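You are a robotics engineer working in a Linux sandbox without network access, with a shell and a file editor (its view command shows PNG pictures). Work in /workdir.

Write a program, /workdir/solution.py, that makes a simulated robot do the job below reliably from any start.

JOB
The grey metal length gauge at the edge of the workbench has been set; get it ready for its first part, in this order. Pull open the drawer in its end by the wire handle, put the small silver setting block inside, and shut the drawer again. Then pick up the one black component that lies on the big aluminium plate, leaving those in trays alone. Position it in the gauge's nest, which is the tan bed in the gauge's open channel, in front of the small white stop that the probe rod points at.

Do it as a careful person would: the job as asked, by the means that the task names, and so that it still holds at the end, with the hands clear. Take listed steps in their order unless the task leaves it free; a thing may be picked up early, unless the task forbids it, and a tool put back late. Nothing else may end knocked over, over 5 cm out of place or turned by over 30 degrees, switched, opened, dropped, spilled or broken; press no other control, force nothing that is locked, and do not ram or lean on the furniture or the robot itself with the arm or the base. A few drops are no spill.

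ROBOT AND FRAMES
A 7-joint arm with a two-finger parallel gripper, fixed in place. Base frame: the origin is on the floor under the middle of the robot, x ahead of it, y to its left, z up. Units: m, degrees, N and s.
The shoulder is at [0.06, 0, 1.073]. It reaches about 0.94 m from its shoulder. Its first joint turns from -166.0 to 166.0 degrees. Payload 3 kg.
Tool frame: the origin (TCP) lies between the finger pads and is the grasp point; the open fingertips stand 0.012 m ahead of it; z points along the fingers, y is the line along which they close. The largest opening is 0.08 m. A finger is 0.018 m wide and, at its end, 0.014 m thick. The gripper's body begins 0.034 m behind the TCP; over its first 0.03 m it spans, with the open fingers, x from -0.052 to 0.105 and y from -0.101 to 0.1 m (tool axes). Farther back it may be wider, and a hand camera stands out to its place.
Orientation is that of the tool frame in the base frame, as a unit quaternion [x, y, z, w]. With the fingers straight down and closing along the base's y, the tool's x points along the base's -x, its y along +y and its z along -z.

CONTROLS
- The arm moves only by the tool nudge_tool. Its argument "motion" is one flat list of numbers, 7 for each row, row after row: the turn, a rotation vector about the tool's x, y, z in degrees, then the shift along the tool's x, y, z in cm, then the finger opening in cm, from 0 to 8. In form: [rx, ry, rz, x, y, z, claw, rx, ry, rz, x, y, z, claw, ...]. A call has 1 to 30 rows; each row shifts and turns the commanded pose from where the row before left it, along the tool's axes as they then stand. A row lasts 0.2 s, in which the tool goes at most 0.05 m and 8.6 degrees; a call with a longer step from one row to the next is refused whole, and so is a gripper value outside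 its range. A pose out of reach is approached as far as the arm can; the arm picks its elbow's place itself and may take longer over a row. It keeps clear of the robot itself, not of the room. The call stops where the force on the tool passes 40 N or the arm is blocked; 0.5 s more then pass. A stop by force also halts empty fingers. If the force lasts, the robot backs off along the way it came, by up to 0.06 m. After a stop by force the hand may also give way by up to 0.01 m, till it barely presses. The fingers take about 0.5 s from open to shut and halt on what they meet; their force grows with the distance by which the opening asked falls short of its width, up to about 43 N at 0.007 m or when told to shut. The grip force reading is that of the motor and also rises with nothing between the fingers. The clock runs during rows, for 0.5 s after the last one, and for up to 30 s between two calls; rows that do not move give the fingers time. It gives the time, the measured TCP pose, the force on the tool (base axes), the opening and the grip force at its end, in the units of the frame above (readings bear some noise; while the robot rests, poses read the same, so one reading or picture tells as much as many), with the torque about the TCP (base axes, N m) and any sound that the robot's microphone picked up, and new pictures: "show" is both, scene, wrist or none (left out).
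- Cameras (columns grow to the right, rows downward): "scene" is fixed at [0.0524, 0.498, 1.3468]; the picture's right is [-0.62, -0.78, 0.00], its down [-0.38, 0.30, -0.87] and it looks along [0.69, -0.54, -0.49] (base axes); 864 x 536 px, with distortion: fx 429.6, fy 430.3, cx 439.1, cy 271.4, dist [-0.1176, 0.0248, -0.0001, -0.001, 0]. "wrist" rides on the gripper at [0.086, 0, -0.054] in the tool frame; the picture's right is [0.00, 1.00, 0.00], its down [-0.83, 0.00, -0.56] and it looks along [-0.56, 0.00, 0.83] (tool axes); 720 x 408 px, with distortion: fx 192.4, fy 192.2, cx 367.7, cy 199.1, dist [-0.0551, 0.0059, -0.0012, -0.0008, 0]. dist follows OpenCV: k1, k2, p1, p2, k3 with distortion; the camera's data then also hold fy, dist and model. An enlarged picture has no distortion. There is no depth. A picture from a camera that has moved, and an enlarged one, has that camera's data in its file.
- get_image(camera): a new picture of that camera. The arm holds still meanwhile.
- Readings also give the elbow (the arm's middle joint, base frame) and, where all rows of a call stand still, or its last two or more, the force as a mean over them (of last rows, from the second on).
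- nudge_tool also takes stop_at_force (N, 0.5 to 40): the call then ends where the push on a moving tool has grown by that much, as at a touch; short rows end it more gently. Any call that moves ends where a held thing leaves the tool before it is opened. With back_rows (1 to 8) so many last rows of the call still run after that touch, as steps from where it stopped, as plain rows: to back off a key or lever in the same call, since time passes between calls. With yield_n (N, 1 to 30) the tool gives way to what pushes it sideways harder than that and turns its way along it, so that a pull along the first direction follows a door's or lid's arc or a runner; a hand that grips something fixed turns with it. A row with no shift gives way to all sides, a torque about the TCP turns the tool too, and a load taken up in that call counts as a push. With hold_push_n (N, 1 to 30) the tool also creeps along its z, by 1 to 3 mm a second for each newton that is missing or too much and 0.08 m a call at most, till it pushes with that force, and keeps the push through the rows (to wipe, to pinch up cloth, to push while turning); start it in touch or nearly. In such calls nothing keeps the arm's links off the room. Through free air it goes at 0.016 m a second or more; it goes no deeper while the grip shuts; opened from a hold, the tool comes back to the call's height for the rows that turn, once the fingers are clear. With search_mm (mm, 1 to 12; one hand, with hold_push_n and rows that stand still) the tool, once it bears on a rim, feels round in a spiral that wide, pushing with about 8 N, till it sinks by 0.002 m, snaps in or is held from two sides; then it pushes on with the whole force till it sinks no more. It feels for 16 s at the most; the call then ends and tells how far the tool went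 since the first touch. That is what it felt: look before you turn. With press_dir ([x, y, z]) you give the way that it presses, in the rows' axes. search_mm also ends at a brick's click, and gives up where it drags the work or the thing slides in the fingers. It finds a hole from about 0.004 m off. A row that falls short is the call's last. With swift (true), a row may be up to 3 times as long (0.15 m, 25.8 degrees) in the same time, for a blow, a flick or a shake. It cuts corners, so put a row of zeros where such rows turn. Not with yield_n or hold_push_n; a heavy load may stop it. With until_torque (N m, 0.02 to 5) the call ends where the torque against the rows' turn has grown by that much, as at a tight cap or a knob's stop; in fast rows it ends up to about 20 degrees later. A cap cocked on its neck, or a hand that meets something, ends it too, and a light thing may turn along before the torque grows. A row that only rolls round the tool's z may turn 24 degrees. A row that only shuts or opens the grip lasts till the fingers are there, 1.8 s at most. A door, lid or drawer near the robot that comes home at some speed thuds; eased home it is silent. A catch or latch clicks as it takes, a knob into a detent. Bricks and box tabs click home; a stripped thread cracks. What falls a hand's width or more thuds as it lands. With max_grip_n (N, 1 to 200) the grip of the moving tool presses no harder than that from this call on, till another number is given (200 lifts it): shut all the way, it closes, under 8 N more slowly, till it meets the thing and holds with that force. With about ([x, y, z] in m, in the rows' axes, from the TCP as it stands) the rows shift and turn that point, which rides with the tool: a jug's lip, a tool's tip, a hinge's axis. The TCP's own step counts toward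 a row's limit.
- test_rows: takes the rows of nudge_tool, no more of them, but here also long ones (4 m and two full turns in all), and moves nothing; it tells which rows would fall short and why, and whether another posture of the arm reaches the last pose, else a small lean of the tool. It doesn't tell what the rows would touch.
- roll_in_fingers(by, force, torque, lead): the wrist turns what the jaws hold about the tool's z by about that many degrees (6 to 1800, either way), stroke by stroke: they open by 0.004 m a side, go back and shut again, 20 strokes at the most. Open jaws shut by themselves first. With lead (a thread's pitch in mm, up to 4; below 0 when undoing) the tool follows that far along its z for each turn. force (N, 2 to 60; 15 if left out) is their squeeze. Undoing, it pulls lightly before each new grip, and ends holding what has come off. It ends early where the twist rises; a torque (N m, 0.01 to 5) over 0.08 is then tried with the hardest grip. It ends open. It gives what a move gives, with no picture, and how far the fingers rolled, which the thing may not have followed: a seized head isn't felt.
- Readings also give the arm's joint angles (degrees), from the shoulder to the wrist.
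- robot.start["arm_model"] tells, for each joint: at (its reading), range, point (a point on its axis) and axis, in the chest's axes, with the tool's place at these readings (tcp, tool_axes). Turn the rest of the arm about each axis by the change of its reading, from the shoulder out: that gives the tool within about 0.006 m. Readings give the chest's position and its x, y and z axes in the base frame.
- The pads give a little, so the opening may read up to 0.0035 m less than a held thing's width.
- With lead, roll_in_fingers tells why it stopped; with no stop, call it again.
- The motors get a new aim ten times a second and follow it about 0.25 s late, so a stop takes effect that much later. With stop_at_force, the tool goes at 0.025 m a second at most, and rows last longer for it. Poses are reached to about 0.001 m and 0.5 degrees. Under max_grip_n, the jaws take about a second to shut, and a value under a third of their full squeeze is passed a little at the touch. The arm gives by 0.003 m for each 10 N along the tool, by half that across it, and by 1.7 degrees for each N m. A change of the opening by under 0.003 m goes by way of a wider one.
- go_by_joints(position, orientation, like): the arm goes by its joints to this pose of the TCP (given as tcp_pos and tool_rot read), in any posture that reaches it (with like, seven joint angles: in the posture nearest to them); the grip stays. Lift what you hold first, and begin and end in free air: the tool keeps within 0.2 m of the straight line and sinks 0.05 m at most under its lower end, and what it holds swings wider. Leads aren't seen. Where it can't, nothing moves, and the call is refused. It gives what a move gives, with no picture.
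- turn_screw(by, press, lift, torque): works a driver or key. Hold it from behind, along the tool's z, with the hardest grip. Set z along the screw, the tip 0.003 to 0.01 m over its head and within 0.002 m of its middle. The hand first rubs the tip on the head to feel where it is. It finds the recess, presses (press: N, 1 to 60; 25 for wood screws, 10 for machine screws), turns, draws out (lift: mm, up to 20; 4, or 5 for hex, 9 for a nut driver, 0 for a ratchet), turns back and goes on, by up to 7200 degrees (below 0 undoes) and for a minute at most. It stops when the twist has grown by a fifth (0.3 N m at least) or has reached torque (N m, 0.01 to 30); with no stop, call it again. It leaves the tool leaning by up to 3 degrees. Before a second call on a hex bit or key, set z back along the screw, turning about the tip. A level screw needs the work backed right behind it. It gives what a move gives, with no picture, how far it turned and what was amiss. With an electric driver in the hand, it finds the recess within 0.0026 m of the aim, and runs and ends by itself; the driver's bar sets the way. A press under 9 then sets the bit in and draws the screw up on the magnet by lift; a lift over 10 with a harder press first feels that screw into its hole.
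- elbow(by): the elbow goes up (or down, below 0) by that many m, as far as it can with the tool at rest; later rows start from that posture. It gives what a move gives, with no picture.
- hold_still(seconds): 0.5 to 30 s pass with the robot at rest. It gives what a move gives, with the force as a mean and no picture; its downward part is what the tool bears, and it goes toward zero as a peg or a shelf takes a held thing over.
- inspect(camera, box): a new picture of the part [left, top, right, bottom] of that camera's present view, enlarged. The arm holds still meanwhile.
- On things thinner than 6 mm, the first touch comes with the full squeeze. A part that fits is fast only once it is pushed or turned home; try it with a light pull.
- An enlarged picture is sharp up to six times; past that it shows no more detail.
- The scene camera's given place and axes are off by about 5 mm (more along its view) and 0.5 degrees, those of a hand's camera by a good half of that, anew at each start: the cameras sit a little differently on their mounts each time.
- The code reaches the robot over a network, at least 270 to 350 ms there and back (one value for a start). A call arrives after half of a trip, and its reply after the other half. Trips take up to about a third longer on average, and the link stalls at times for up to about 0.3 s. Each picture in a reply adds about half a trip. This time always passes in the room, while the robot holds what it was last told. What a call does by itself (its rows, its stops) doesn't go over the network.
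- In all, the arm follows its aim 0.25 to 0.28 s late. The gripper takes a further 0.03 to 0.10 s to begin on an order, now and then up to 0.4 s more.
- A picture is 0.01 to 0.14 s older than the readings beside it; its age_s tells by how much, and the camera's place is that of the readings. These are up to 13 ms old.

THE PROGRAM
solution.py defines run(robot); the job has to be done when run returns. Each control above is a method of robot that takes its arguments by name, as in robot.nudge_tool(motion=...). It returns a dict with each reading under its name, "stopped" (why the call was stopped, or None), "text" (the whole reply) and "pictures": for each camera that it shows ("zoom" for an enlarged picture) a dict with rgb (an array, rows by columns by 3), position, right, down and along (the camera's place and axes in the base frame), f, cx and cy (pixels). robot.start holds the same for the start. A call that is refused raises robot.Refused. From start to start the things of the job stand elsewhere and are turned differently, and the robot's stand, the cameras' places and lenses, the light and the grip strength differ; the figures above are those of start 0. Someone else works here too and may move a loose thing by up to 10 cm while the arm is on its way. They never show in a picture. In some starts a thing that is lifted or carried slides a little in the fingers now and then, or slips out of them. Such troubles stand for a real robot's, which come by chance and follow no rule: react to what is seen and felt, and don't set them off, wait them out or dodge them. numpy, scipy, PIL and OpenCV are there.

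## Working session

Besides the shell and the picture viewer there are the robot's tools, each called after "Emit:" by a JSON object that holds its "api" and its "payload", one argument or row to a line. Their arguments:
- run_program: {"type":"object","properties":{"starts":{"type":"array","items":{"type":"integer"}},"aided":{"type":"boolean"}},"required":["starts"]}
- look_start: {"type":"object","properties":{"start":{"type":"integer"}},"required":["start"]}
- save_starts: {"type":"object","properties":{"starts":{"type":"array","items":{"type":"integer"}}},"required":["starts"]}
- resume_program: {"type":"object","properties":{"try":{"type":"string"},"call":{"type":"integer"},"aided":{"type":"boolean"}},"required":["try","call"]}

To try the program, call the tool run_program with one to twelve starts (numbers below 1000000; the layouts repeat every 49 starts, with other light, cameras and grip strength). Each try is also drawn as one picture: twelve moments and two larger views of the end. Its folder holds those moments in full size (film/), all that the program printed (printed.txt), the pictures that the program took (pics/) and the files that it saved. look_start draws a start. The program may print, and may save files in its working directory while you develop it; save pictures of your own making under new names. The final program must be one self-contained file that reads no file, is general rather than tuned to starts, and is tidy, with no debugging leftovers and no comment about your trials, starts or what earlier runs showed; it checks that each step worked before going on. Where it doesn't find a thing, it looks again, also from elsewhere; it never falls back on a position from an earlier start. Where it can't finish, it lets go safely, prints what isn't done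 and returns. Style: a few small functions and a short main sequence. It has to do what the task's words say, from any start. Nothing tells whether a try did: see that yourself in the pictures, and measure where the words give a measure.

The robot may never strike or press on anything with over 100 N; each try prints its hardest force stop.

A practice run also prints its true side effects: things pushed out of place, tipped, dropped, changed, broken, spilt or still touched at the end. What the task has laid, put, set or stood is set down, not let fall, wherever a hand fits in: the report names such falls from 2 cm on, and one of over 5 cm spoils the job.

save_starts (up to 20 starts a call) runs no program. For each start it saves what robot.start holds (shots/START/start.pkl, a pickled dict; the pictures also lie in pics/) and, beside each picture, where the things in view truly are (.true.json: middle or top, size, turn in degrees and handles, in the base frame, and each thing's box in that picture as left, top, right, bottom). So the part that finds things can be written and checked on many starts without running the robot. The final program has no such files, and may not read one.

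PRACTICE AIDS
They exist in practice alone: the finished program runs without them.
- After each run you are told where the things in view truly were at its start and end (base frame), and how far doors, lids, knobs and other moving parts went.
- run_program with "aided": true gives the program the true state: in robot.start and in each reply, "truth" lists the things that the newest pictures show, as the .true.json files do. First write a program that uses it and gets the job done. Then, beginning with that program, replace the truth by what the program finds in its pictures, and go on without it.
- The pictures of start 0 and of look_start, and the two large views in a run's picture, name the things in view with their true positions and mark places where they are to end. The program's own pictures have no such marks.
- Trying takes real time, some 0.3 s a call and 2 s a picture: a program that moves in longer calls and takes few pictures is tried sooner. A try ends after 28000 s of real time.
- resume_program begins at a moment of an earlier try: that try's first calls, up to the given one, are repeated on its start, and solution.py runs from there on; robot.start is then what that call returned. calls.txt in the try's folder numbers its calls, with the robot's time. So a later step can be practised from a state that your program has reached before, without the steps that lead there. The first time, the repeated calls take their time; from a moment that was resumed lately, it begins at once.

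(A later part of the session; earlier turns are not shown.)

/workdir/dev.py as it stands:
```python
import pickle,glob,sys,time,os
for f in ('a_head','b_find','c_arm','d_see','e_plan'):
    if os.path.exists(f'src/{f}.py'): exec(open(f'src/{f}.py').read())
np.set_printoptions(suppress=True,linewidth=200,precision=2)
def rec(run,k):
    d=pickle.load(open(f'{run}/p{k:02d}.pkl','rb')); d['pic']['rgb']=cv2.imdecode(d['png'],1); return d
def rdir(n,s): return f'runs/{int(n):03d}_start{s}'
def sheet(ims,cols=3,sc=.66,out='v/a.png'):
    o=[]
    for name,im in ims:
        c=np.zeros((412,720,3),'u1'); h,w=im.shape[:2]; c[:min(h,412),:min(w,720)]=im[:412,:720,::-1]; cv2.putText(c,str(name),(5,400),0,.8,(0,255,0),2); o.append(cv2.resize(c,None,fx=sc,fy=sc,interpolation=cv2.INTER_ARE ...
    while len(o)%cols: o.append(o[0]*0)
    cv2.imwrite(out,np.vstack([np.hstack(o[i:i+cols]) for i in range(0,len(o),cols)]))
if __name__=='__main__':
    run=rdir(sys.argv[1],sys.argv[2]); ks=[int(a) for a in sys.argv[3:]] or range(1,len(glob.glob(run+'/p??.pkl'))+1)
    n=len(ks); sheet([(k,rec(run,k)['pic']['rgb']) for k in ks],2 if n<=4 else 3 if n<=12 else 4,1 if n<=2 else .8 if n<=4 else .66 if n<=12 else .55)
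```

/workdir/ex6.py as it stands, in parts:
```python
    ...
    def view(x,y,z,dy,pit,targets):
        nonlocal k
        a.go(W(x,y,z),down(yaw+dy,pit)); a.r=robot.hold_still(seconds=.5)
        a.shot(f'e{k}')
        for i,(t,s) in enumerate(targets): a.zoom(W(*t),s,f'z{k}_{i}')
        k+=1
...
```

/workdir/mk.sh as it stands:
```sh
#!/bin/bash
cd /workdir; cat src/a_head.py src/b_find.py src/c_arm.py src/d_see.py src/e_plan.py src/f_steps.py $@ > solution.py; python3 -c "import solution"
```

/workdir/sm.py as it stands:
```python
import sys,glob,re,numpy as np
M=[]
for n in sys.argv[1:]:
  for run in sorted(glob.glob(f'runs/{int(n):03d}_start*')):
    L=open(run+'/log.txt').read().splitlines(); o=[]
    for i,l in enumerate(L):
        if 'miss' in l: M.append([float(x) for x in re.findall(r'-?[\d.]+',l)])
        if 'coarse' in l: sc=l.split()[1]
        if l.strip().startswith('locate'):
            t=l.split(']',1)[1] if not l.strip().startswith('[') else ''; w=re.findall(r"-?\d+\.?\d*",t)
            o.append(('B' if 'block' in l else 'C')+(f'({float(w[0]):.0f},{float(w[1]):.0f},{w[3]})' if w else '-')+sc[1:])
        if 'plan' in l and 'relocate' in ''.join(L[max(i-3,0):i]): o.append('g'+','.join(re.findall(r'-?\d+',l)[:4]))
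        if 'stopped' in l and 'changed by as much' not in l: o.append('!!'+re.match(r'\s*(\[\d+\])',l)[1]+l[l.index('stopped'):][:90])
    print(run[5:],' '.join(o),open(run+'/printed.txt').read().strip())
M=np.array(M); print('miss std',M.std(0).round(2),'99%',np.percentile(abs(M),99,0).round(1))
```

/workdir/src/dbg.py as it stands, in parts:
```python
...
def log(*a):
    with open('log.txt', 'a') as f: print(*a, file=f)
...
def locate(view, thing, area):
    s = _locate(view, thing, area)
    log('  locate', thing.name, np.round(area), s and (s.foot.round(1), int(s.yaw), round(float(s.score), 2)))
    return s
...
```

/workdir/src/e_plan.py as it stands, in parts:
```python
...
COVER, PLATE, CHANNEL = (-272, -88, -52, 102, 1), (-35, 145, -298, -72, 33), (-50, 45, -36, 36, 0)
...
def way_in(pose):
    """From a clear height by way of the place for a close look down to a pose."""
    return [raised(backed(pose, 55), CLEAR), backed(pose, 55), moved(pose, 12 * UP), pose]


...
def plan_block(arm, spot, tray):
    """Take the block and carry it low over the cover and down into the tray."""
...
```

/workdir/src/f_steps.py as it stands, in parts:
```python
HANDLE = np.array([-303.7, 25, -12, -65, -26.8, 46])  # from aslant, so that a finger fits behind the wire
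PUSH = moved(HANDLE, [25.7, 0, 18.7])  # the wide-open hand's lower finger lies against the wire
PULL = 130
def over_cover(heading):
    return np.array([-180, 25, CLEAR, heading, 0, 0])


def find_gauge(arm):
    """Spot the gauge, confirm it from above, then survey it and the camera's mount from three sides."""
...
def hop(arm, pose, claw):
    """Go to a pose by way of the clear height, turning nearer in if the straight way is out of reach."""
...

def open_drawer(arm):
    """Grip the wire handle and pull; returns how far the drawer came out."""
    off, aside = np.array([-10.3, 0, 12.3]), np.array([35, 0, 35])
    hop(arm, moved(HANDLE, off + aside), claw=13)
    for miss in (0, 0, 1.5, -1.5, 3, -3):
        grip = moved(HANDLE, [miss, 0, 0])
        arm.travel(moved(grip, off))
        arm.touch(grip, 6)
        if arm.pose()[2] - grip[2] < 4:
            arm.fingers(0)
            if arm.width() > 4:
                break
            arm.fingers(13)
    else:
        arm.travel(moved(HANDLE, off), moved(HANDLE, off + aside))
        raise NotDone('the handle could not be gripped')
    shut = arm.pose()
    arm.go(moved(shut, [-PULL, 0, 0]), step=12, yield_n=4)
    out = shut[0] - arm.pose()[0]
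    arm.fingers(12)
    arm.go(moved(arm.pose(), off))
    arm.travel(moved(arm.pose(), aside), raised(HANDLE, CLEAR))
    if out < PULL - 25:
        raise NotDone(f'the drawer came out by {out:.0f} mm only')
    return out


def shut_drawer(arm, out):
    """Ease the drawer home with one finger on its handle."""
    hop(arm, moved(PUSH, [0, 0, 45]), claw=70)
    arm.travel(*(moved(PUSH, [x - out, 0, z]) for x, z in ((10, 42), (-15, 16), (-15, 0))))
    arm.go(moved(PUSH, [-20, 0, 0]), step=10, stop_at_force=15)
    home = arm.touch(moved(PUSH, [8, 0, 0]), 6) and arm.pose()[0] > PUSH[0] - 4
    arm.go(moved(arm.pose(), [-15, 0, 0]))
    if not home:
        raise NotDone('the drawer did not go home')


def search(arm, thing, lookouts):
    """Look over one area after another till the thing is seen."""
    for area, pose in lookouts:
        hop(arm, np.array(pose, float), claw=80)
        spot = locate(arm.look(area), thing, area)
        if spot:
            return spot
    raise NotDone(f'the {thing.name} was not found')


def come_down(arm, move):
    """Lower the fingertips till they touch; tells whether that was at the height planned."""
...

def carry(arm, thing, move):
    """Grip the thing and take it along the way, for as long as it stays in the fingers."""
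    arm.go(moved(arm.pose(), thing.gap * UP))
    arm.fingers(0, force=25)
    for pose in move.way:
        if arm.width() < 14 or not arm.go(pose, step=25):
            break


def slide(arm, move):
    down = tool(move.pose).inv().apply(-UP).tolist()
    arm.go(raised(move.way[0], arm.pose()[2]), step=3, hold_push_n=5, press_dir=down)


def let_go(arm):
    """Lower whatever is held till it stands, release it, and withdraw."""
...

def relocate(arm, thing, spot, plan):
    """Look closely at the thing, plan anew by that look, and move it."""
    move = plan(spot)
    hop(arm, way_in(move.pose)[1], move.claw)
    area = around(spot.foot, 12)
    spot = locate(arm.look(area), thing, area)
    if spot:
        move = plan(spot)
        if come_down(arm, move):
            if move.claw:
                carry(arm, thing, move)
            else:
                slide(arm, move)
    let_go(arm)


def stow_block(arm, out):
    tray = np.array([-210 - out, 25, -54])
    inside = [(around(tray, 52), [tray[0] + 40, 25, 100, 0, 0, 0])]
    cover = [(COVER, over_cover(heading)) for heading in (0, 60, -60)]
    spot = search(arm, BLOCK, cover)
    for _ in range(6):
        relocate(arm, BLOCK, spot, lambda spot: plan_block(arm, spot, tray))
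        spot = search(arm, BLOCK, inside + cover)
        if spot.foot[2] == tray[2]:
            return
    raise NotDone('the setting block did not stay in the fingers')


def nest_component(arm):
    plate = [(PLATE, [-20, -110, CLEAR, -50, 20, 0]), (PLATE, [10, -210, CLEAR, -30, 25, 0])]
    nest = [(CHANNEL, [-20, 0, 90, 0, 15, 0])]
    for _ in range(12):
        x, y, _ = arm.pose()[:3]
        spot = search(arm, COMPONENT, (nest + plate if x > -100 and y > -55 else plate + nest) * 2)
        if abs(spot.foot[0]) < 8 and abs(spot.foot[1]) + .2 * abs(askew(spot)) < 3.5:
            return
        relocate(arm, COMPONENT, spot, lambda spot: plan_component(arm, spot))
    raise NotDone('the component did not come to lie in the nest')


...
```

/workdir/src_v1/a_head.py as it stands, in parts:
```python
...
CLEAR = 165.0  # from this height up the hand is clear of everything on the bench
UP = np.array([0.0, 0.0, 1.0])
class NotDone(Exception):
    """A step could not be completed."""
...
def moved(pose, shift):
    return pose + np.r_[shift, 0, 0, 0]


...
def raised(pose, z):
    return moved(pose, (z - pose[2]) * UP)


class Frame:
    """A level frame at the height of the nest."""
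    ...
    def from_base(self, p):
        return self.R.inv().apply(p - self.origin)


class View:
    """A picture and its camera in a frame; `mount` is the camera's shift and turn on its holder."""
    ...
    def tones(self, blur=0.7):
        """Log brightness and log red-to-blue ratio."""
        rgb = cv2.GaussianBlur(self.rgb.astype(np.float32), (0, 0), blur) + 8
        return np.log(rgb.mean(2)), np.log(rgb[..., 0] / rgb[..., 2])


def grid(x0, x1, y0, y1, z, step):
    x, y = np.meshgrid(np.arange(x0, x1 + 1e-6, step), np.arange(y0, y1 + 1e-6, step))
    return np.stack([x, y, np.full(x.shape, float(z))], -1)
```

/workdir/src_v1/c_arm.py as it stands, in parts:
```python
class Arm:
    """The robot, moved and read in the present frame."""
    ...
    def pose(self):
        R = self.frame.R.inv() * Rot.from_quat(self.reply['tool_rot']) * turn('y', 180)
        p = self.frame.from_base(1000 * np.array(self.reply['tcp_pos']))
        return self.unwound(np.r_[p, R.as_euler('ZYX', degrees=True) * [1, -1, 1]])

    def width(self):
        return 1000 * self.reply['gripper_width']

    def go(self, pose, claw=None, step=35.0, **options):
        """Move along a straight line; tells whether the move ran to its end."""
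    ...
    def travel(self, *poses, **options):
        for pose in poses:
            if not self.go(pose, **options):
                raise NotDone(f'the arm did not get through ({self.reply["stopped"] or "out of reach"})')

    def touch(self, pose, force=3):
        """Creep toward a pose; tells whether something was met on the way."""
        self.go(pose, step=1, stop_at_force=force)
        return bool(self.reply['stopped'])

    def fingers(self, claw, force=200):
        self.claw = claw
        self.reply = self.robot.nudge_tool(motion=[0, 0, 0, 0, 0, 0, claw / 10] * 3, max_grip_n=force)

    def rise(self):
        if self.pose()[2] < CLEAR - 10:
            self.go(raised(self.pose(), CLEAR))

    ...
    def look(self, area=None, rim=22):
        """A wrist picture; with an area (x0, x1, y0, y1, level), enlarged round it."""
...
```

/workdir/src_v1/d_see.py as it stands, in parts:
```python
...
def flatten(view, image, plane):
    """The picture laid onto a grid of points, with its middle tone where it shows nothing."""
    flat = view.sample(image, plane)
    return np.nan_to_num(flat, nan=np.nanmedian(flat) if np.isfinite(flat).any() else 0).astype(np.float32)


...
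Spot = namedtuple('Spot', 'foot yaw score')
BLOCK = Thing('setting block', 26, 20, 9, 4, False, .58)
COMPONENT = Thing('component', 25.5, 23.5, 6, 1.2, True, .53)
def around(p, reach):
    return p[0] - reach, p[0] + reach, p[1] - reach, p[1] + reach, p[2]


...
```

```bash
cd /workdir && python3 - <<'E'
p='src/f_steps.py'; s=open(p).read()
a=s.index('def open_drawer'); b=s.index('def search')
s=s[:a]+'''def open_drawer(arm):
    """Grip the wire handle and pull; returns how far the drawer came out."""
    off, aside, out = np.array([-10.3, 0, 12.3]), np.array([35, 0, 35]), 0
    hop(arm, moved(HANDLE, off + aside), claw=13)
    for miss in (0, 0, 1.5, -1.5, 3, -3):
        grip = moved(HANDLE, [miss - out, 0, 0])
        arm.travel(moved(grip, off))
        arm.touch(grip, 6)
        if arm.pose()[2] - grip[2] < 4:
            arm.fingers(0)
            if arm.width() > 4:
                held = arm.pose()
                arm.go(moved(held, [out - PULL, 0, 0]), step=12, yield_n=4)
                out += held[0] - arm.pose()[0]
            arm.fingers(13)
        arm.go(moved(arm.pose(), off))
        if out > PULL - 20:
            break
    arm.travel(moved(arm.pose(), aside), raised(HANDLE, CLEAR))
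    if out <= PULL - 20:
        raise NotDone(f'the drawer came out by {out:.0f} mm only')
    return out


def shut_drawer(arm, out):
    """Ease the drawer home with one finger on its handle."""
    hop(arm, moved(PUSH, [0, 0, 45]), claw=70)
    arm.travel(*(moved(PUSH, [x - out, 0, z]) for x, z in ((10, 42), (-15, 16), (-15, 0))))
    arm.go(moved(PUSH, [-20, 0, 0]), step=10, stop_at_force=15)
    home = any(arm.touch(moved(PUSH, [8, 0, 0]), force) and arm.pose()[0] > PUSH[0] - 4 for force in (6, 10))
    arm.go(moved(arm.pose(), [-15, 0, 0]))
    if not home:
        raise NotDone('the drawer did not go home')


'''+s[b:]
open(p,'w').write(s)
E
cat > src/x_dropb.py <<'E'

import random
def _run(robot):
    arm = Arm(robot)
    find_gauge(arm)
    out = open_drawer(arm)
    rnd = random.Random(int(abs(robot.start['pictures']['scene']['position'][0]) * 1e6))
    X = rnd.uniform(-292, -272)
    global plan_block
    pb = plan_block
    def once(arm, spot, tray):
        m = pb(arm, spot, tray); w = m.way[:2] + [np.r_[X, m.way[1][1:]]]
        return m._replace(way=w)
    spot = search(arm, BLOCK, [(COVER, over_cover(0))])
    m = once(arm, spot, np.array([-340, 25, -54])); come_down(arm, m); carry(arm, BLOCK, m)
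    log('DROP', X, 'w', arm.width()); print('DROP', X); arm.fingers(34); arm.rise()
    tray = np.array([-210 - out, 25, -54])
    try:
        print(search(arm, BLOCK, [(around(tray, 52), [tray[0] + 40, 25, 100, 0, 0, 0]), (COVER, over_cover(0))]))
    except NotDone as e: print(e)
E
./mk.sh src/dbg.py src/x_dropb.py
```

```text
(no output)
```

Emit:
{"api": "run_program", "payload": {
  "starts": [8,9,13,17,18,19],
  "aided": true
}}

```text
start 8: the program ran to its end; ended at 71 s after 35 calls; force stops 0; side effects: setting block was dropped, not set down; setting block was let fall 6 cm into its place; picture: runs/025_start8/film.png
truly, at the start (base frame, m): gauge drawer middle [0.263, -0.52, 0.79], slid to 0.0 (shut 0.0, open 0.15); setting block middle [0.347, -0.521, 0.837], turned 27.0 degrees; gauge drawer tray top [0.254, -0.51, 0.778], turned -45.0 degrees; finished component middle [0.278, -0.769, 0.868], turned 88.0 degrees; gauge nest top [0.386, -0.675, 0.832], turned -45.0 degrees; steel rod middle [0.344, -0.606, 0.836], turned -45.0 degrees; thin air tube middle [0.464, -0.599, 0.821]; finished component middle [0.205, -0.623, 0.824], turned -45.0 degrees
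truly, at the end (base frame, m): gauge drawer middle [0.175, -0.431, 0.79], slid to 0.1256 (shut 0.0, open 0.15); setting block middle [0.197, -0.452, 0.783], turned -53.0 degrees; gauge drawer tray top [0.165, -0.421, 0.778], turned -45.0 degrees; finished component middle [0.278, -0.769, 0.868], turned 88.0 degrees; gauge nest top [0.386, -0.675, 0.832], turned -45.0 degrees; finished component middle [0.205, -0.623, 0.824], turned -45.0 degrees; finished component middle [0.205, -0.622, 0.807], turned -45.0 degrees; finished component middle [0.151, -0.63, 0.824], turned -46.0 degrees; finished component middle [0.174, -0.653, 0.824], turned -44.0 degrees; finished component middle [0.228, -0.646, 0.807], turned -44.0 degrees; steel rod middle [0.344, -0.606, 0.836], turned -45.0 degrees; finished component middle [0.121, -0.66, 0.824], turned -44.0 degrees; finished component middle [0.144, -0.683, 0.824], turned -47.0 degrees; finished component middle [0.091, -0.691, 0.841], turned -46.0 degrees; blister tray middle [0.153, -0.722, 0.839], turned -45.0 degrees; blister tray middle [0.152, -0.722, 0.822], turned -45.0 degrees
truly, parts that move: gauge drawer slides from 0 (shut) to 150 (open) mm: 0 at the start, 0 to 129.7 on the way, 125.6 at the end; reset button slides from 0 (shut) to 4 (open) mm: -0 at the start, -0 to -0 on the way, -0 at the end; gauge button slides from 0 (shut) to 4 (open) mm: -0 at the start, -0 to -0 on the way, -0 at the end; nip button slides from 0 (shut) to 4 (open) mm: -0 at the start, -0 to -0 on the way, -0 at the end; bench power switch turns from 0 (shut) to 90 (open) degrees: 90 at the start, 90 to 90 on the way, 90 at the end; gauge probe slides from 0 (shut) to 36 (open) mm: -0 at the start, -0 to -0 on the way, -0 at the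 end
DROP -288.89635201216004
Spot(foot=array([-291.21599019,   23.5       ,  -54.        ]), yaw=np.int64(172), score=np.float32(0.84700024))

start 9: the program ran to its end; ended at 70 s after 35 calls; force stops 0; side effects: setting block was dropped, not set down; setting block was let fall 5 cm into its place; picture: runs/025_start9/film.png
truly, at the start (base frame, m): gauge drawer middle [0.263, -0.52, 0.79], slid to 0.0 (shut 0.0, open 0.15); setting block middle [0.295, -0.592, 0.837], turned 37.0 degrees; finished component middle [0.309, -0.756, 0.868], turned -30.0 degrees; gauge nest top [0.386, -0.675, 0.832], turned -45.0 degrees; steel rod middle [0.344, -0.606, 0.836], turned -45.0 degrees; finished component middle [0.205, -0.623, 0.824], turned -45.0 degrees; finished component middle [0.151, -0.63, 0.824], turned -46.0 degrees; finished component middle [0.205, -0.622, 0.807], turned -45.0 degrees
truly, at the end (base frame, m): gauge drawer middle [0.174, -0.43, 0.79], slid to 0.1265 (shut 0.0, open 0.15); setting block middle [0.188, -0.441, 0.783], turned 135.0 degrees; gauge drawer tray top [0.165, -0.42, 0.778], turned -45.0 degrees; finished component middle [0.309, -0.756, 0.868], turned -30.0 degrees; gauge nest top [0.386, -0.675, 0.832], turned -45.0 degrees; finished component middle [0.205, -0.623, 0.824], turned -45.0 degrees; finished component middle [0.205, -0.622, 0.807], turned -45.0 degrees; finished component middle [0.151, -0.63, 0.824], turned -46.0 degrees; finished component middle [0.174, -0.653, 0.824], turned -44.0 degrees; finished component middle [0.228, -0.646, 0.807], turned -44.0 degrees; steel rod middle [0.344, -0.606, 0.836], turned -45.0 degrees; finished component middle [0.121, -0.66, 0.824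], turned -44.0 degrees; finished component middle [0.144, -0.683, 0.824], turned -47.0 degrees; finished component middle [0.221, -0.7, 0.824], turned -45.0 degrees; finished component middle [0.091, -0.691, 0.841], turned -46.0 degrees; blister tray middle [0.153, -0.722, 0.839], turned -45.0 degrees
truly, parts that move: gauge drawer slides from 0 (shut) to 150 (open) mm: 0 at the start, 0 to 129.4 on the way, 126.5 at the end; reset button slides from 0 (shut) to 4 (open) mm: -0 at the start, -0 to -0 on the way, -0 at the end; gauge button slides from 0 (shut) to 4 (open) mm: -0 at the start, -0 to -0 on the way, -0 at the end; nip button slides from 0 (shut) to 4 (open) mm: -0 at the start, -0 to -0 on the way, -0 at the end; bench power switch turns from 0 (shut) to 90 (open) degrees: 90 at the start, 90 to 90 on the way, 90 at the end
DROP -281.8238522814398
Spot(foot=array([-305.3626437,   25.25     ,  -54.       ]), yaw=np.int64(0), score=np.float32(0.86329806))

start 13: the program ran to its end; ended at 73 s after 38 calls; force stops 0; side effects: setting block tipped; setting block was dropped, not set down; setting block was let fall 5 cm into its place; picture: runs/025_start13/film.png
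truly, at the start (base frame, m): gauge drawer middle [0.193, -0.449, 0.79], slid to 0.0 (shut 0.0, open 0.15); setting block middle [0.185, -0.371, 0.837], turned -88.0 degrees; finished component middle [0.189, -0.831, 0.868], turned -10.0 degrees; gauge nest top [0.315, -0.605, 0.832], turned -45.0 degrees; finished component middle [0.134, -0.552, 0.824], turned -45.0 degrees; steel rod middle [0.273, -0.535, 0.836], turned -45.0 degrees; finished component middle [0.08, -0.559, 0.824], turned -46.0 degrees; finished component middle [0.103, -0.582, 0.824], turned -44.0 degrees; finished component middle [0.134, -0.552, 0.807], turned -45.0 degrees; finished component middle [0.127, -0.606, 0.824], turned -46.0 degrees; finished component middle [0.157, -0.575, 0.807], turned -44.0 degrees; finished component middle [0.05, -0.589, 0.824], turned -44.0 degrees; finished component middle [0.15, -0.629, 0.824], turned -45.0 degrees; finished component middle [0.073, -0.613, 0.824], turned -47.0 degrees; blister tray middle [0.082, -0.651, 0.839], turned -45.0 degrees; finished component middle [0.02, -0.62, 0.841], turned -46.0 degrees
truly, at the end (base frame, m): gauge drawer middle [0.104, -0.36, 0.79], slid to 0.1258 (shut 0.0, open 0.15); setting block middle [0.099, -0.353, 0.783], turned 135.0 degrees; gauge drawer tray top [0.094, -0.35, 0.778], turned -45.0 degrees; finished component middle [0.189, -0.831, 0.868], turned -10.0 degrees; gauge nest top [0.315, -0.605, 0.832], turned -45.0 degrees; steel rod middle [0.273, -0.535, 0.836], turned -45.0 degrees; finished component middle [0.134, -0.552, 0.824], turned -45.0 degrees; finished component middle [0.134, -0.552, 0.807], turned -45.0 degrees; finished component middle [0.157, -0.575, 0.807], turned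 -44.0 degrees; finished component middle [0.08, -0.559, 0.824], turned -46.0 degrees; finished component middle [0.103, -0.582, 0.824], turned -44.0 degrees; finished component middle [0.127, -0.606, 0.824], turned -46.0 degrees; finished component middle [0.15, -0.629, 0.824], turned -45.0 degrees; finished component middle [0.05, -0.589, 0.824], turned -44.0 degrees; finished component middle [0.073, -0.613, 0.824], turned -47.0 degrees; thin air tube middle [0.393, -0.528, 0.821]
truly, parts that move: gauge drawer slides from 0 (shut) to 150 (open) mm: 0 at the start, 0 to 129.4 on the way, 125.8 at the end; reset button slides from 0 (shut) to 4 (open) mm: -0 at the start, -0 to -0 on the way, -0 at the end; gauge button slides from 0 (shut) to 4 (open) mm: -0 at the start, -0 to -0 on the way, -0 at the end; nip button slides from 0 (shut) to 4 (open) mm: -0 at the start, -0 to -0 on the way, -0 at the end; bench power switch turns from 0 (shut) to 90 (open) degrees: 90 at the start, 90 to 90 on the way, 90 at the end
DROP -281.26270390188114
the setting block was not found

start 17: the program ran to its end; ended at 78 s after 38 calls; force stops 0; side effects: setting block tipped; setting block was dropped, not set down; setting block was let fall 5 cm into its place; picture: runs/025_start17/film.png
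truly, at the start (base frame, m): gauge drawer middle [0.161, 0.52, 0.79], slid to 0.0 (shut 0.0, open 0.15); setting block middle [0.124, 0.583, 0.837], turned 175.0 degrees; gauge drawer tray top [0.17, 0.51, 0.778], turned 135.0 degrees; finished component middle [0.205, 0.849, 0.868], turned 113.0 degrees; gauge nest top [0.039, 0.675, 0.832], turned 135.0 degrees; reset button middle [0.496, 0.518, 0.837], slid to -0.0 (shut 0.0, open 0.004); gauge button middle [0.53, 0.484, 0.837], slid to -0.0 (shut 0.0, open 0.004); nip button middle [0.566, 0.448, 0.837], slid to -0.0 (shut 0.0, open 0.004); bench power switch middle [0.603, 0.411, 0.84], turned to 90.0 degrees (shut 0.0, open 90.0); finished component middle [0.273, 0.63, 0.824], turned 134.0 degrees
truly, at the end (base frame, m): gauge drawer middle [0.25, 0.431, 0.79], slid to 0.1258 (shut 0.0, open 0.15); setting block middle [0.207, 0.469, 0.783], turned 136.0 degrees; gauge drawer tray top [0.259, 0.421, 0.778], turned 135.0 degrees; finished component middle [0.205, 0.849, 0.868], turned 113.0 degrees; gauge nest top [0.039, 0.675, 0.832], turned 135.0 degrees; steel rod middle [0.081, 0.606, 0.836], turned 135.0 degrees; finished component middle [0.22, 0.623, 0.824], turned 135.0 degrees; finished component middle [0.22, 0.622, 0.807], turned 135.0 degrees; finished component middle [0.196, 0.646, 0.807], turned 136.0 degrees; finished component middle [0.273, 0.63, 0.824], turned 134.0 degrees; finished component middle [0.25, 0.653, 0.824], turned 136.0 degrees; finished component middle [0.227, 0.676, 0.824], turned 134.0 degrees; finished component middle [0.204, 0.7, 0.824], turned 135.0 degrees; finished component middle [0.304, 0.66, 0.824], turned 136.0 degrees; finished component middle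 [0.281, 0.683, 0.824], turned 133.0 degrees; thin air tube middle [-0.04, 0.599, 0.821]
truly, parts that move: gauge drawer slides from 0 (shut) to 150 (open) mm: 0 at the start, 0 to 128 on the way, 125.8 at the end; reset button slides from 0 (shut) to 4 (open) mm: -0 at the start, -0 to -0 on the way, -0 at the end; gauge button slides from 0 (shut) to 4 (open) mm: -0 at the start, -0 to -0 on the way, -0 at the end; nip button slides from 0 (shut) to 4 (open) mm: -0 at the start, -0 to -0 on the way, -0 at the end; bench power switch turns from 0 (shut) to 90 (open) degrees: 90 at the start, 90 to 90 on the way, 90 at the end
DROP -282.1536510072413
the setting block was not found

start 18: the program ran to its end; ended at 67 s after 35 calls; force stops 0; side effects: none; picture: runs/025_start18/film.png
truly, at the start (base frame, m): gauge drawer middle [0.449, 0.122, 0.79], slid to 0.0 (shut 0.0, open 0.15); setting block middle [0.525, 0.133, 0.837], turned -3.0 degrees; finished component middle [0.863, 0.111, 0.868], turned 65.0 degrees; gauge nest top [0.605, 0.244, 0.832], turned 45.0 degrees; steel rod middle [0.535, 0.202, 0.836], turned 45.0 degrees; finished component middle [0.552, 0.063, 0.824], turned 45.0 degrees; finished component middle [0.559, 0.009, 0.824], turned 44.0 degrees; finished component middle [0.552, 0.063, 0.807], turned 45.0 degrees; finished component middle [0.582, 0.033, 0.824], turned 46.0 degrees; finished component middle [0.575, 0.086, 0.807], turned 46.0 degrees; finished component middle [0.606, 0.056, 0.824], turned 44.0 degrees; finished component middle [0.629, 0.079, 0.824], turned 45.0 degrees; finished component middle [0.589, -0.021, 0.824], turned 46.0 degrees; finished component middle [0.613, 0.002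, 0.824], turned 43.0 degrees; blister tray middle [0.651, 0.011, 0.839], turned 45.0 degrees; thin air tube middle [0.528, 0.322, 0.821]
truly, at the end (base frame, m): gauge drawer middle [0.36, 0.032, 0.79], slid to 0.1265 (shut 0.0, open 0.15); setting block middle [0.475, 0.073, 0.837], turned -3.0 degrees; gauge drawer tray top [0.35, 0.023, 0.778], turned 45.0 degrees; finished component middle [0.863, 0.111, 0.868], turned 65.0 degrees; gauge nest top [0.605, 0.244, 0.832], turned 45.0 degrees; steel rod middle [0.535, 0.202, 0.836], turned 45.0 degrees; finished component middle [0.552, 0.063, 0.824], turned 45.0 degrees; finished component middle [0.552, 0.063, 0.807], turned 45.0 degrees; finished component middle [0.575, 0.086, 0.807], turned 46.0 degrees; finished component middle [0.559, 0.009, 0.824], turned 44.0 degrees; finished component middle [0.582, 0.033, 0.824], turned 46.0 degrees; finished component middle [0.606, 0.056, 0.824], turned 44.0 degrees; finished component middle [0.629, 0.079, 0.824], turned 45.0 degrees; finished component middle [0.589, -0.021, 0.824], turned 46.0 degrees; finished component middle [0.613, 0.002, 0.824], turned 43.0 degrees; thin air tube middle [0.528, 0.322, 0.821]
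truly, parts that move: gauge drawer slides from 0 (shut) to 150 (open) mm: 0 at the start, 0 to 129.8 on the way, 126.5 at the end; reset button slides from 0 (shut) to 4 (open) mm: -0 at the start, -0 to -0 on the way, -0 at the end; gauge button slides from 0 (shut) to 4 (open) mm: -0 at the start, -0 to -0 on the way, -0 at the end; nip button slides from 0 (shut) to 4 (open) mm: -0 at the start, -0 to -0 on the way, -0 at the end; bench power switch turns from 0 (shut) to 90 (open) degrees: 90 at the start, 90 to 90 on the way, 90 at the end
DROP -273.9444648974793
Spot(foot=array([-212.25,  -28.75,    1.  ]), yaw=np.int64(132), score=np.float32(0.8449401))

start 19: the program ran to its end; ended at 70 s after 35 calls; force stops 0; side effects: setting block was dropped, not set down; setting block was let fall 5 cm into its place; picture: runs/025_start19/film.png
truly, at the start (base frame, m): gauge drawer middle [0.231, 0.554, 0.79], slid to 0.0 (shut 0.0, open 0.15); setting block middle [0.225, 0.62, 0.837], turned 87.0 degrees; finished component middle [0.389, 0.737, 0.868], turned -56.0 degrees; gauge nest top [0.255, 0.75, 0.832], turned 90.0 degrees
truly, at the end (base frame, m): gauge drawer middle [0.231, 0.427, 0.79], slid to 0.1265 (shut 0.0, open 0.15); setting block middle [0.233, 0.396, 0.783], turned 109.0 degrees; gauge drawer tray top [0.231, 0.413, 0.778], turned 90.0 degrees; finished component middle [0.389, 0.737, 0.868], turned -56.0 degrees; gauge nest top [0.255, 0.75, 0.832], turned 90.0 degrees; finished component middle [0.346, 0.585, 0.824], turned 90.0 degrees; finished component middle [0.388, 0.552, 0.824], turned 89.0 degrees; finished component middle [0.346, 0.585, 0.807], turned 90.0 degrees; finished component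 middle [0.389, 0.585, 0.824], turned 91.0 degrees; finished component middle [0.346, 0.618, 0.807], turned 91.0 degrees; steel rod middle [0.235, 0.671, 0.836], turned 90.0 degrees; finished component middle [0.431, 0.552, 0.824], turned 91.0 degrees; finished component middle [0.389, 0.618, 0.824], turned 89.0 degrees; finished component middle [0.432, 0.585, 0.824], turned 88.0 degrees; finished component middle [0.389, 0.651, 0.824], turned 90.0 degrees; finished component middle [0.474, 0.553, 0.841], turned 89.0 degrees
truly, parts that move: gauge drawer slides from 0 (shut) to 150 (open) mm: 0 at the start, 0 to 129.7 on the way, 126.5 at the end; reset button slides from 0 (shut) to 4 (open) mm: -0 at the start, -0 to -0 on the way, -0 at the end; gauge button slides from 0 (shut) to 4 (open) mm: -0 at the start, -0 to -0 on the way, -0 at the end; nip button slides from 0 (shut) to 4 (open) mm: -0 at the start, -0 to -0 on the way, -0 at the end; bench power switch turns from 0 (shut) to 90 (open) degrees: 90 at the start, 90 to 90 on the way, 90 at the end; gauge probe slides from 0 (shut) to 36 (open) mm: -0 at the start, -0 to -0 on the way, -0 at the end
DROP -279.52379051332696
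Spot(foot=array([-354.29967787,   22.75      ,  -54.        ]), yaw=np.int64(20), score=np.float32(0.7201643))
```

```bash
cd /workdir && python3 sm.py 25 | cut -c1-200; python3 - <<'E'
import sys; sys.argv=['x']
from dev import *
ims=[]
for s in (8,9,13,17,19):
    run=rdir(25,s); d=rec(run,6); ims.append((s,d['pic']['rgb'])); T=d['truth']['setting block']; print(s,Frame(*d['frame']).from_base(1000*np.array(T['centre'])),T.get('tilt'))
ims.append(('empty',rec(rdir(25,18),6)['pic']['rgb']))
sheet(ims,3,.66)
E
```

```text
025_start13 B(-257,74,137).92 B-.41 B-.52 DROP -281.26270390188114
the setting block was not found
025_start17 B(-127,5,40).95 B-.41 B-.49 DROP -282.1536510072413
the setting block was not found
025_start18 B(-136,-22,132).91 B-.41 B(-212,-29,132).90 DROP -273.9444648974793
Spot(foot=array([-212.25,  -28.75,    1.  ]), yaw=np.int64(132), score=np.float32(0.8449401))
025_start19 B(-131,30,-3).93 B(-354,23,20).70 DROP -279.52379051332696
Spot(foot=array([-354.29967787,   22.75      ,  -54.        ]), yaw=np.int64(20), score=np.float32(0.7201643))
025_start8 B(-137,82,73).93 B(-291,24,172).88 DROP -288.89635201216004
Spot(foot=array([-291.21599019,   23.5       ,  -54.        ]), yaw=np.int64(172), score=np.float32(0.84700024))
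025_start9 B(-124,-5,82).86 B(-305,25,0).94 DROP -281.8238522814398
Spot(foot=array([-305.3626437,   25.25     ,  -54.       ]), yaw=np.int64(0), score=np.float32(0.86329806))
miss std [0.89 0.97 0.84] 99% [2.5 3.  2.5]
8 [-291.65   22.99  -49.  ] 0
9 [-305.9    25.18  -49.  ] 0
13 [-330.02   24.38  -49.  ] 180
17 [-264.62   27.14  -49.  ] 180
19 [-353.53   21.97  -49.  ] 0
```

View /workdir/v/a.png

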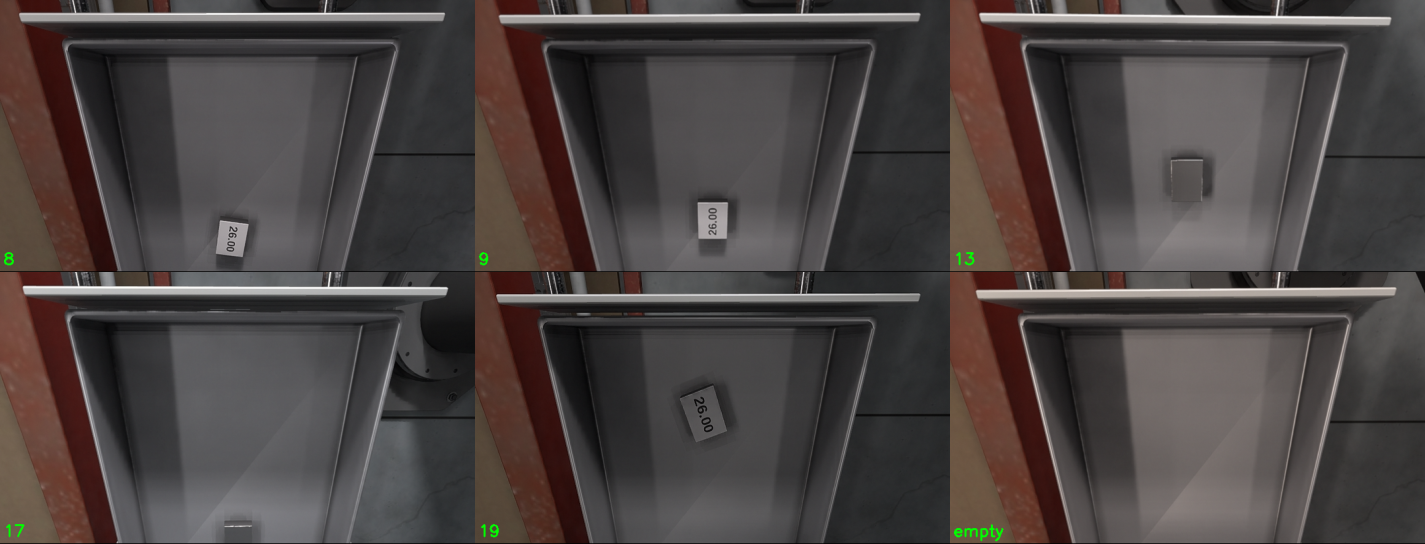

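```bash
cd /workdir && cat > t_tray.py <<'E'
from dev import *
def clutter(view, area):
    flat = flatten(view, view.tones(2.5)[0], grid(*area, 1))
    return cv2.morphologyEx(flat, cv2.MORPH_BLACKHAT, np.ones((15, 15))).max(), cv2.morphologyEx(flat, cv2.MORPH_TOPHAT, np.ones((31, 31))).max()
for run in sorted(glob.glob('runs/02[1235]_start*')):
    for f in sorted(glob.glob(run+'/p0[5-9].pkl')):
        d=rec(run,int(f[-6:-4])); v=View(d['pic'],Frame(*d['frame']),d['mount'])
        if v.eye[0]<-360:
            print(run[5:],f[-7:-4],np.round(clutter(v,(-382,-262,-28,78,-54)),2),round(v.rgb.mean()))
E
python3 t_tray.py
```

```text
021_start14 p07 [0.64 0.47] 63
021_start22 p07 [0.51 0.53] 70
021_start7 p07 [0.55 0.51] 86
022_start12 p07 [0.64 0.54] 66
022_start15 p09 [0.5 0.5] 76
022_start41 p07 [0.5  0.49] 69
022_start5 p07 [0.52 0.51] 78
023_start1031 p07 [0.53 0.57] 77
023_start1032 p07 [0.61 0.54] 74
023_start1033 p07 [0.67 0.48] 71
023_start1035 p07 [0.5  0.58] 82
023_start1052 p07 [0.53 0.5 ] 53
023_start1057 p07 [0.64 0.52] 68
025_start13 p06 [0.42 0.4 ] 78
025_start17 p06 [0.28 0.28] 76
025_start18 p06 [0.06 0.15] 77
025_start19 p06 [0.53 0.57] 57
025_start8 p06 [0.44 0.9 ] 65
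025_start9 p06 [0.51 0.9 ] 63
```

```bash
cd /workdir && python3 - <<'E'
p='src/f_steps.py'; s=open(p).read()
a=s.index('def carry'); b=s.index('def slide')
s=s[:a]+'''def carry(arm, thing, move):
    """Grip the thing and take it along the way while it stays in the fingers; tells whether it was gripped."""
    arm.go(moved(arm.pose(), thing.gap * UP))
    arm.fingers(0, force=25)
    gripped = arm.width() > 14
    for pose in move.way:
        if arm.width() < 14 or not arm.go(pose, step=25):
            break
    return gripped


'''+s[b:]
s=s.replace('''    arm.go(raised(move.way[0], arm.pose()[2]), step=3''','''    return arm.go(raised(move.way[0], arm.pose()[2]), step=3''')
a=s.index('def relocate'); b=s.index('def nest_component')
s=s[:a]+'''def relocate(arm, thing, spot, plan):
    """Look closely at the thing, plan anew by that look, and move it; tells whether the hand got hold."""
    move = plan(spot)
    hop(arm, way_in(move.pose)[1], move.claw)
    area = around(spot.foot, 12)
    spot = locate(arm.look(area), thing, area)
    move = spot and plan(spot)
    held = move and come_down(arm, move) and (carry(arm, thing, move) if move.claw else slide(arm, move))
    let_go(arm)
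    return held


def tray_filled(arm, tray):
    """Whether something lies on the tray's plain floor, any way up."""
    floor = (tray[0] - 42, -262, tray[1] - 53, tray[1] + 53, tray[2])
    hop(arm, np.array([tray[0] + 40, tray[1], 100, 0, 0, 0]), claw=80)
    view = arm.look(floor)
    flat = flatten(view, view.tones(2.5)[0], grid(*floor, 1))
    return cv2.morphologyEx(flat, cv2.MORPH_BLACKHAT, np.ones((15, 15))).max() > .17


def stow_block(arm, out):
    tray = np.array([-210 - out, 25, -54])
    for _ in range(6):
        spot = search(arm, BLOCK, [(COVER, over_cover(heading)) for heading in (0, 60, -60)])
        if relocate(arm, BLOCK, spot, lambda spot: plan_block(arm, spot, tray)) and tray_filled(arm, tray):
            return
    raise NotDone('the setting block did not get into the drawer')


'''+s[b:]
open(p,'w').write(s)
p='src/d_see.py'; s=open(p).read()
s=s.replace("False, .58)","False, .6)")
open(p,'w').write(s)
p='src/dbg.py'; s=open(p).read()
s+='''_me = cv2.morphologyEx
def _me2(a, op, k):
    r = _me(a, op, k)
    if op == cv2.MORPH_BLACKHAT and k.shape == (15, 15): log(f'  TRAY {r.max():.2f}')
    return r
cv2.morphologyEx = _me2
'''
open(p,'w').write(s)
p='sm.py'; s=open(p).read()
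s=s.replace("        if 'coarse' in l","        if 'TRAY' in l: o.append('T'+l.split()[1][1:])\n        if 'coarse' in l")
open(p,'w').write(s)
E
./mk.sh src/dbg.py; python3 -c "print([1029+l for l in (8,9,13,17,18,19,20,21,24,25,27)])"
```

```text
[1037, 1038, 1042, 1046, 1047, 1048, 1049, 1050, 1053, 1054, 1056]
```

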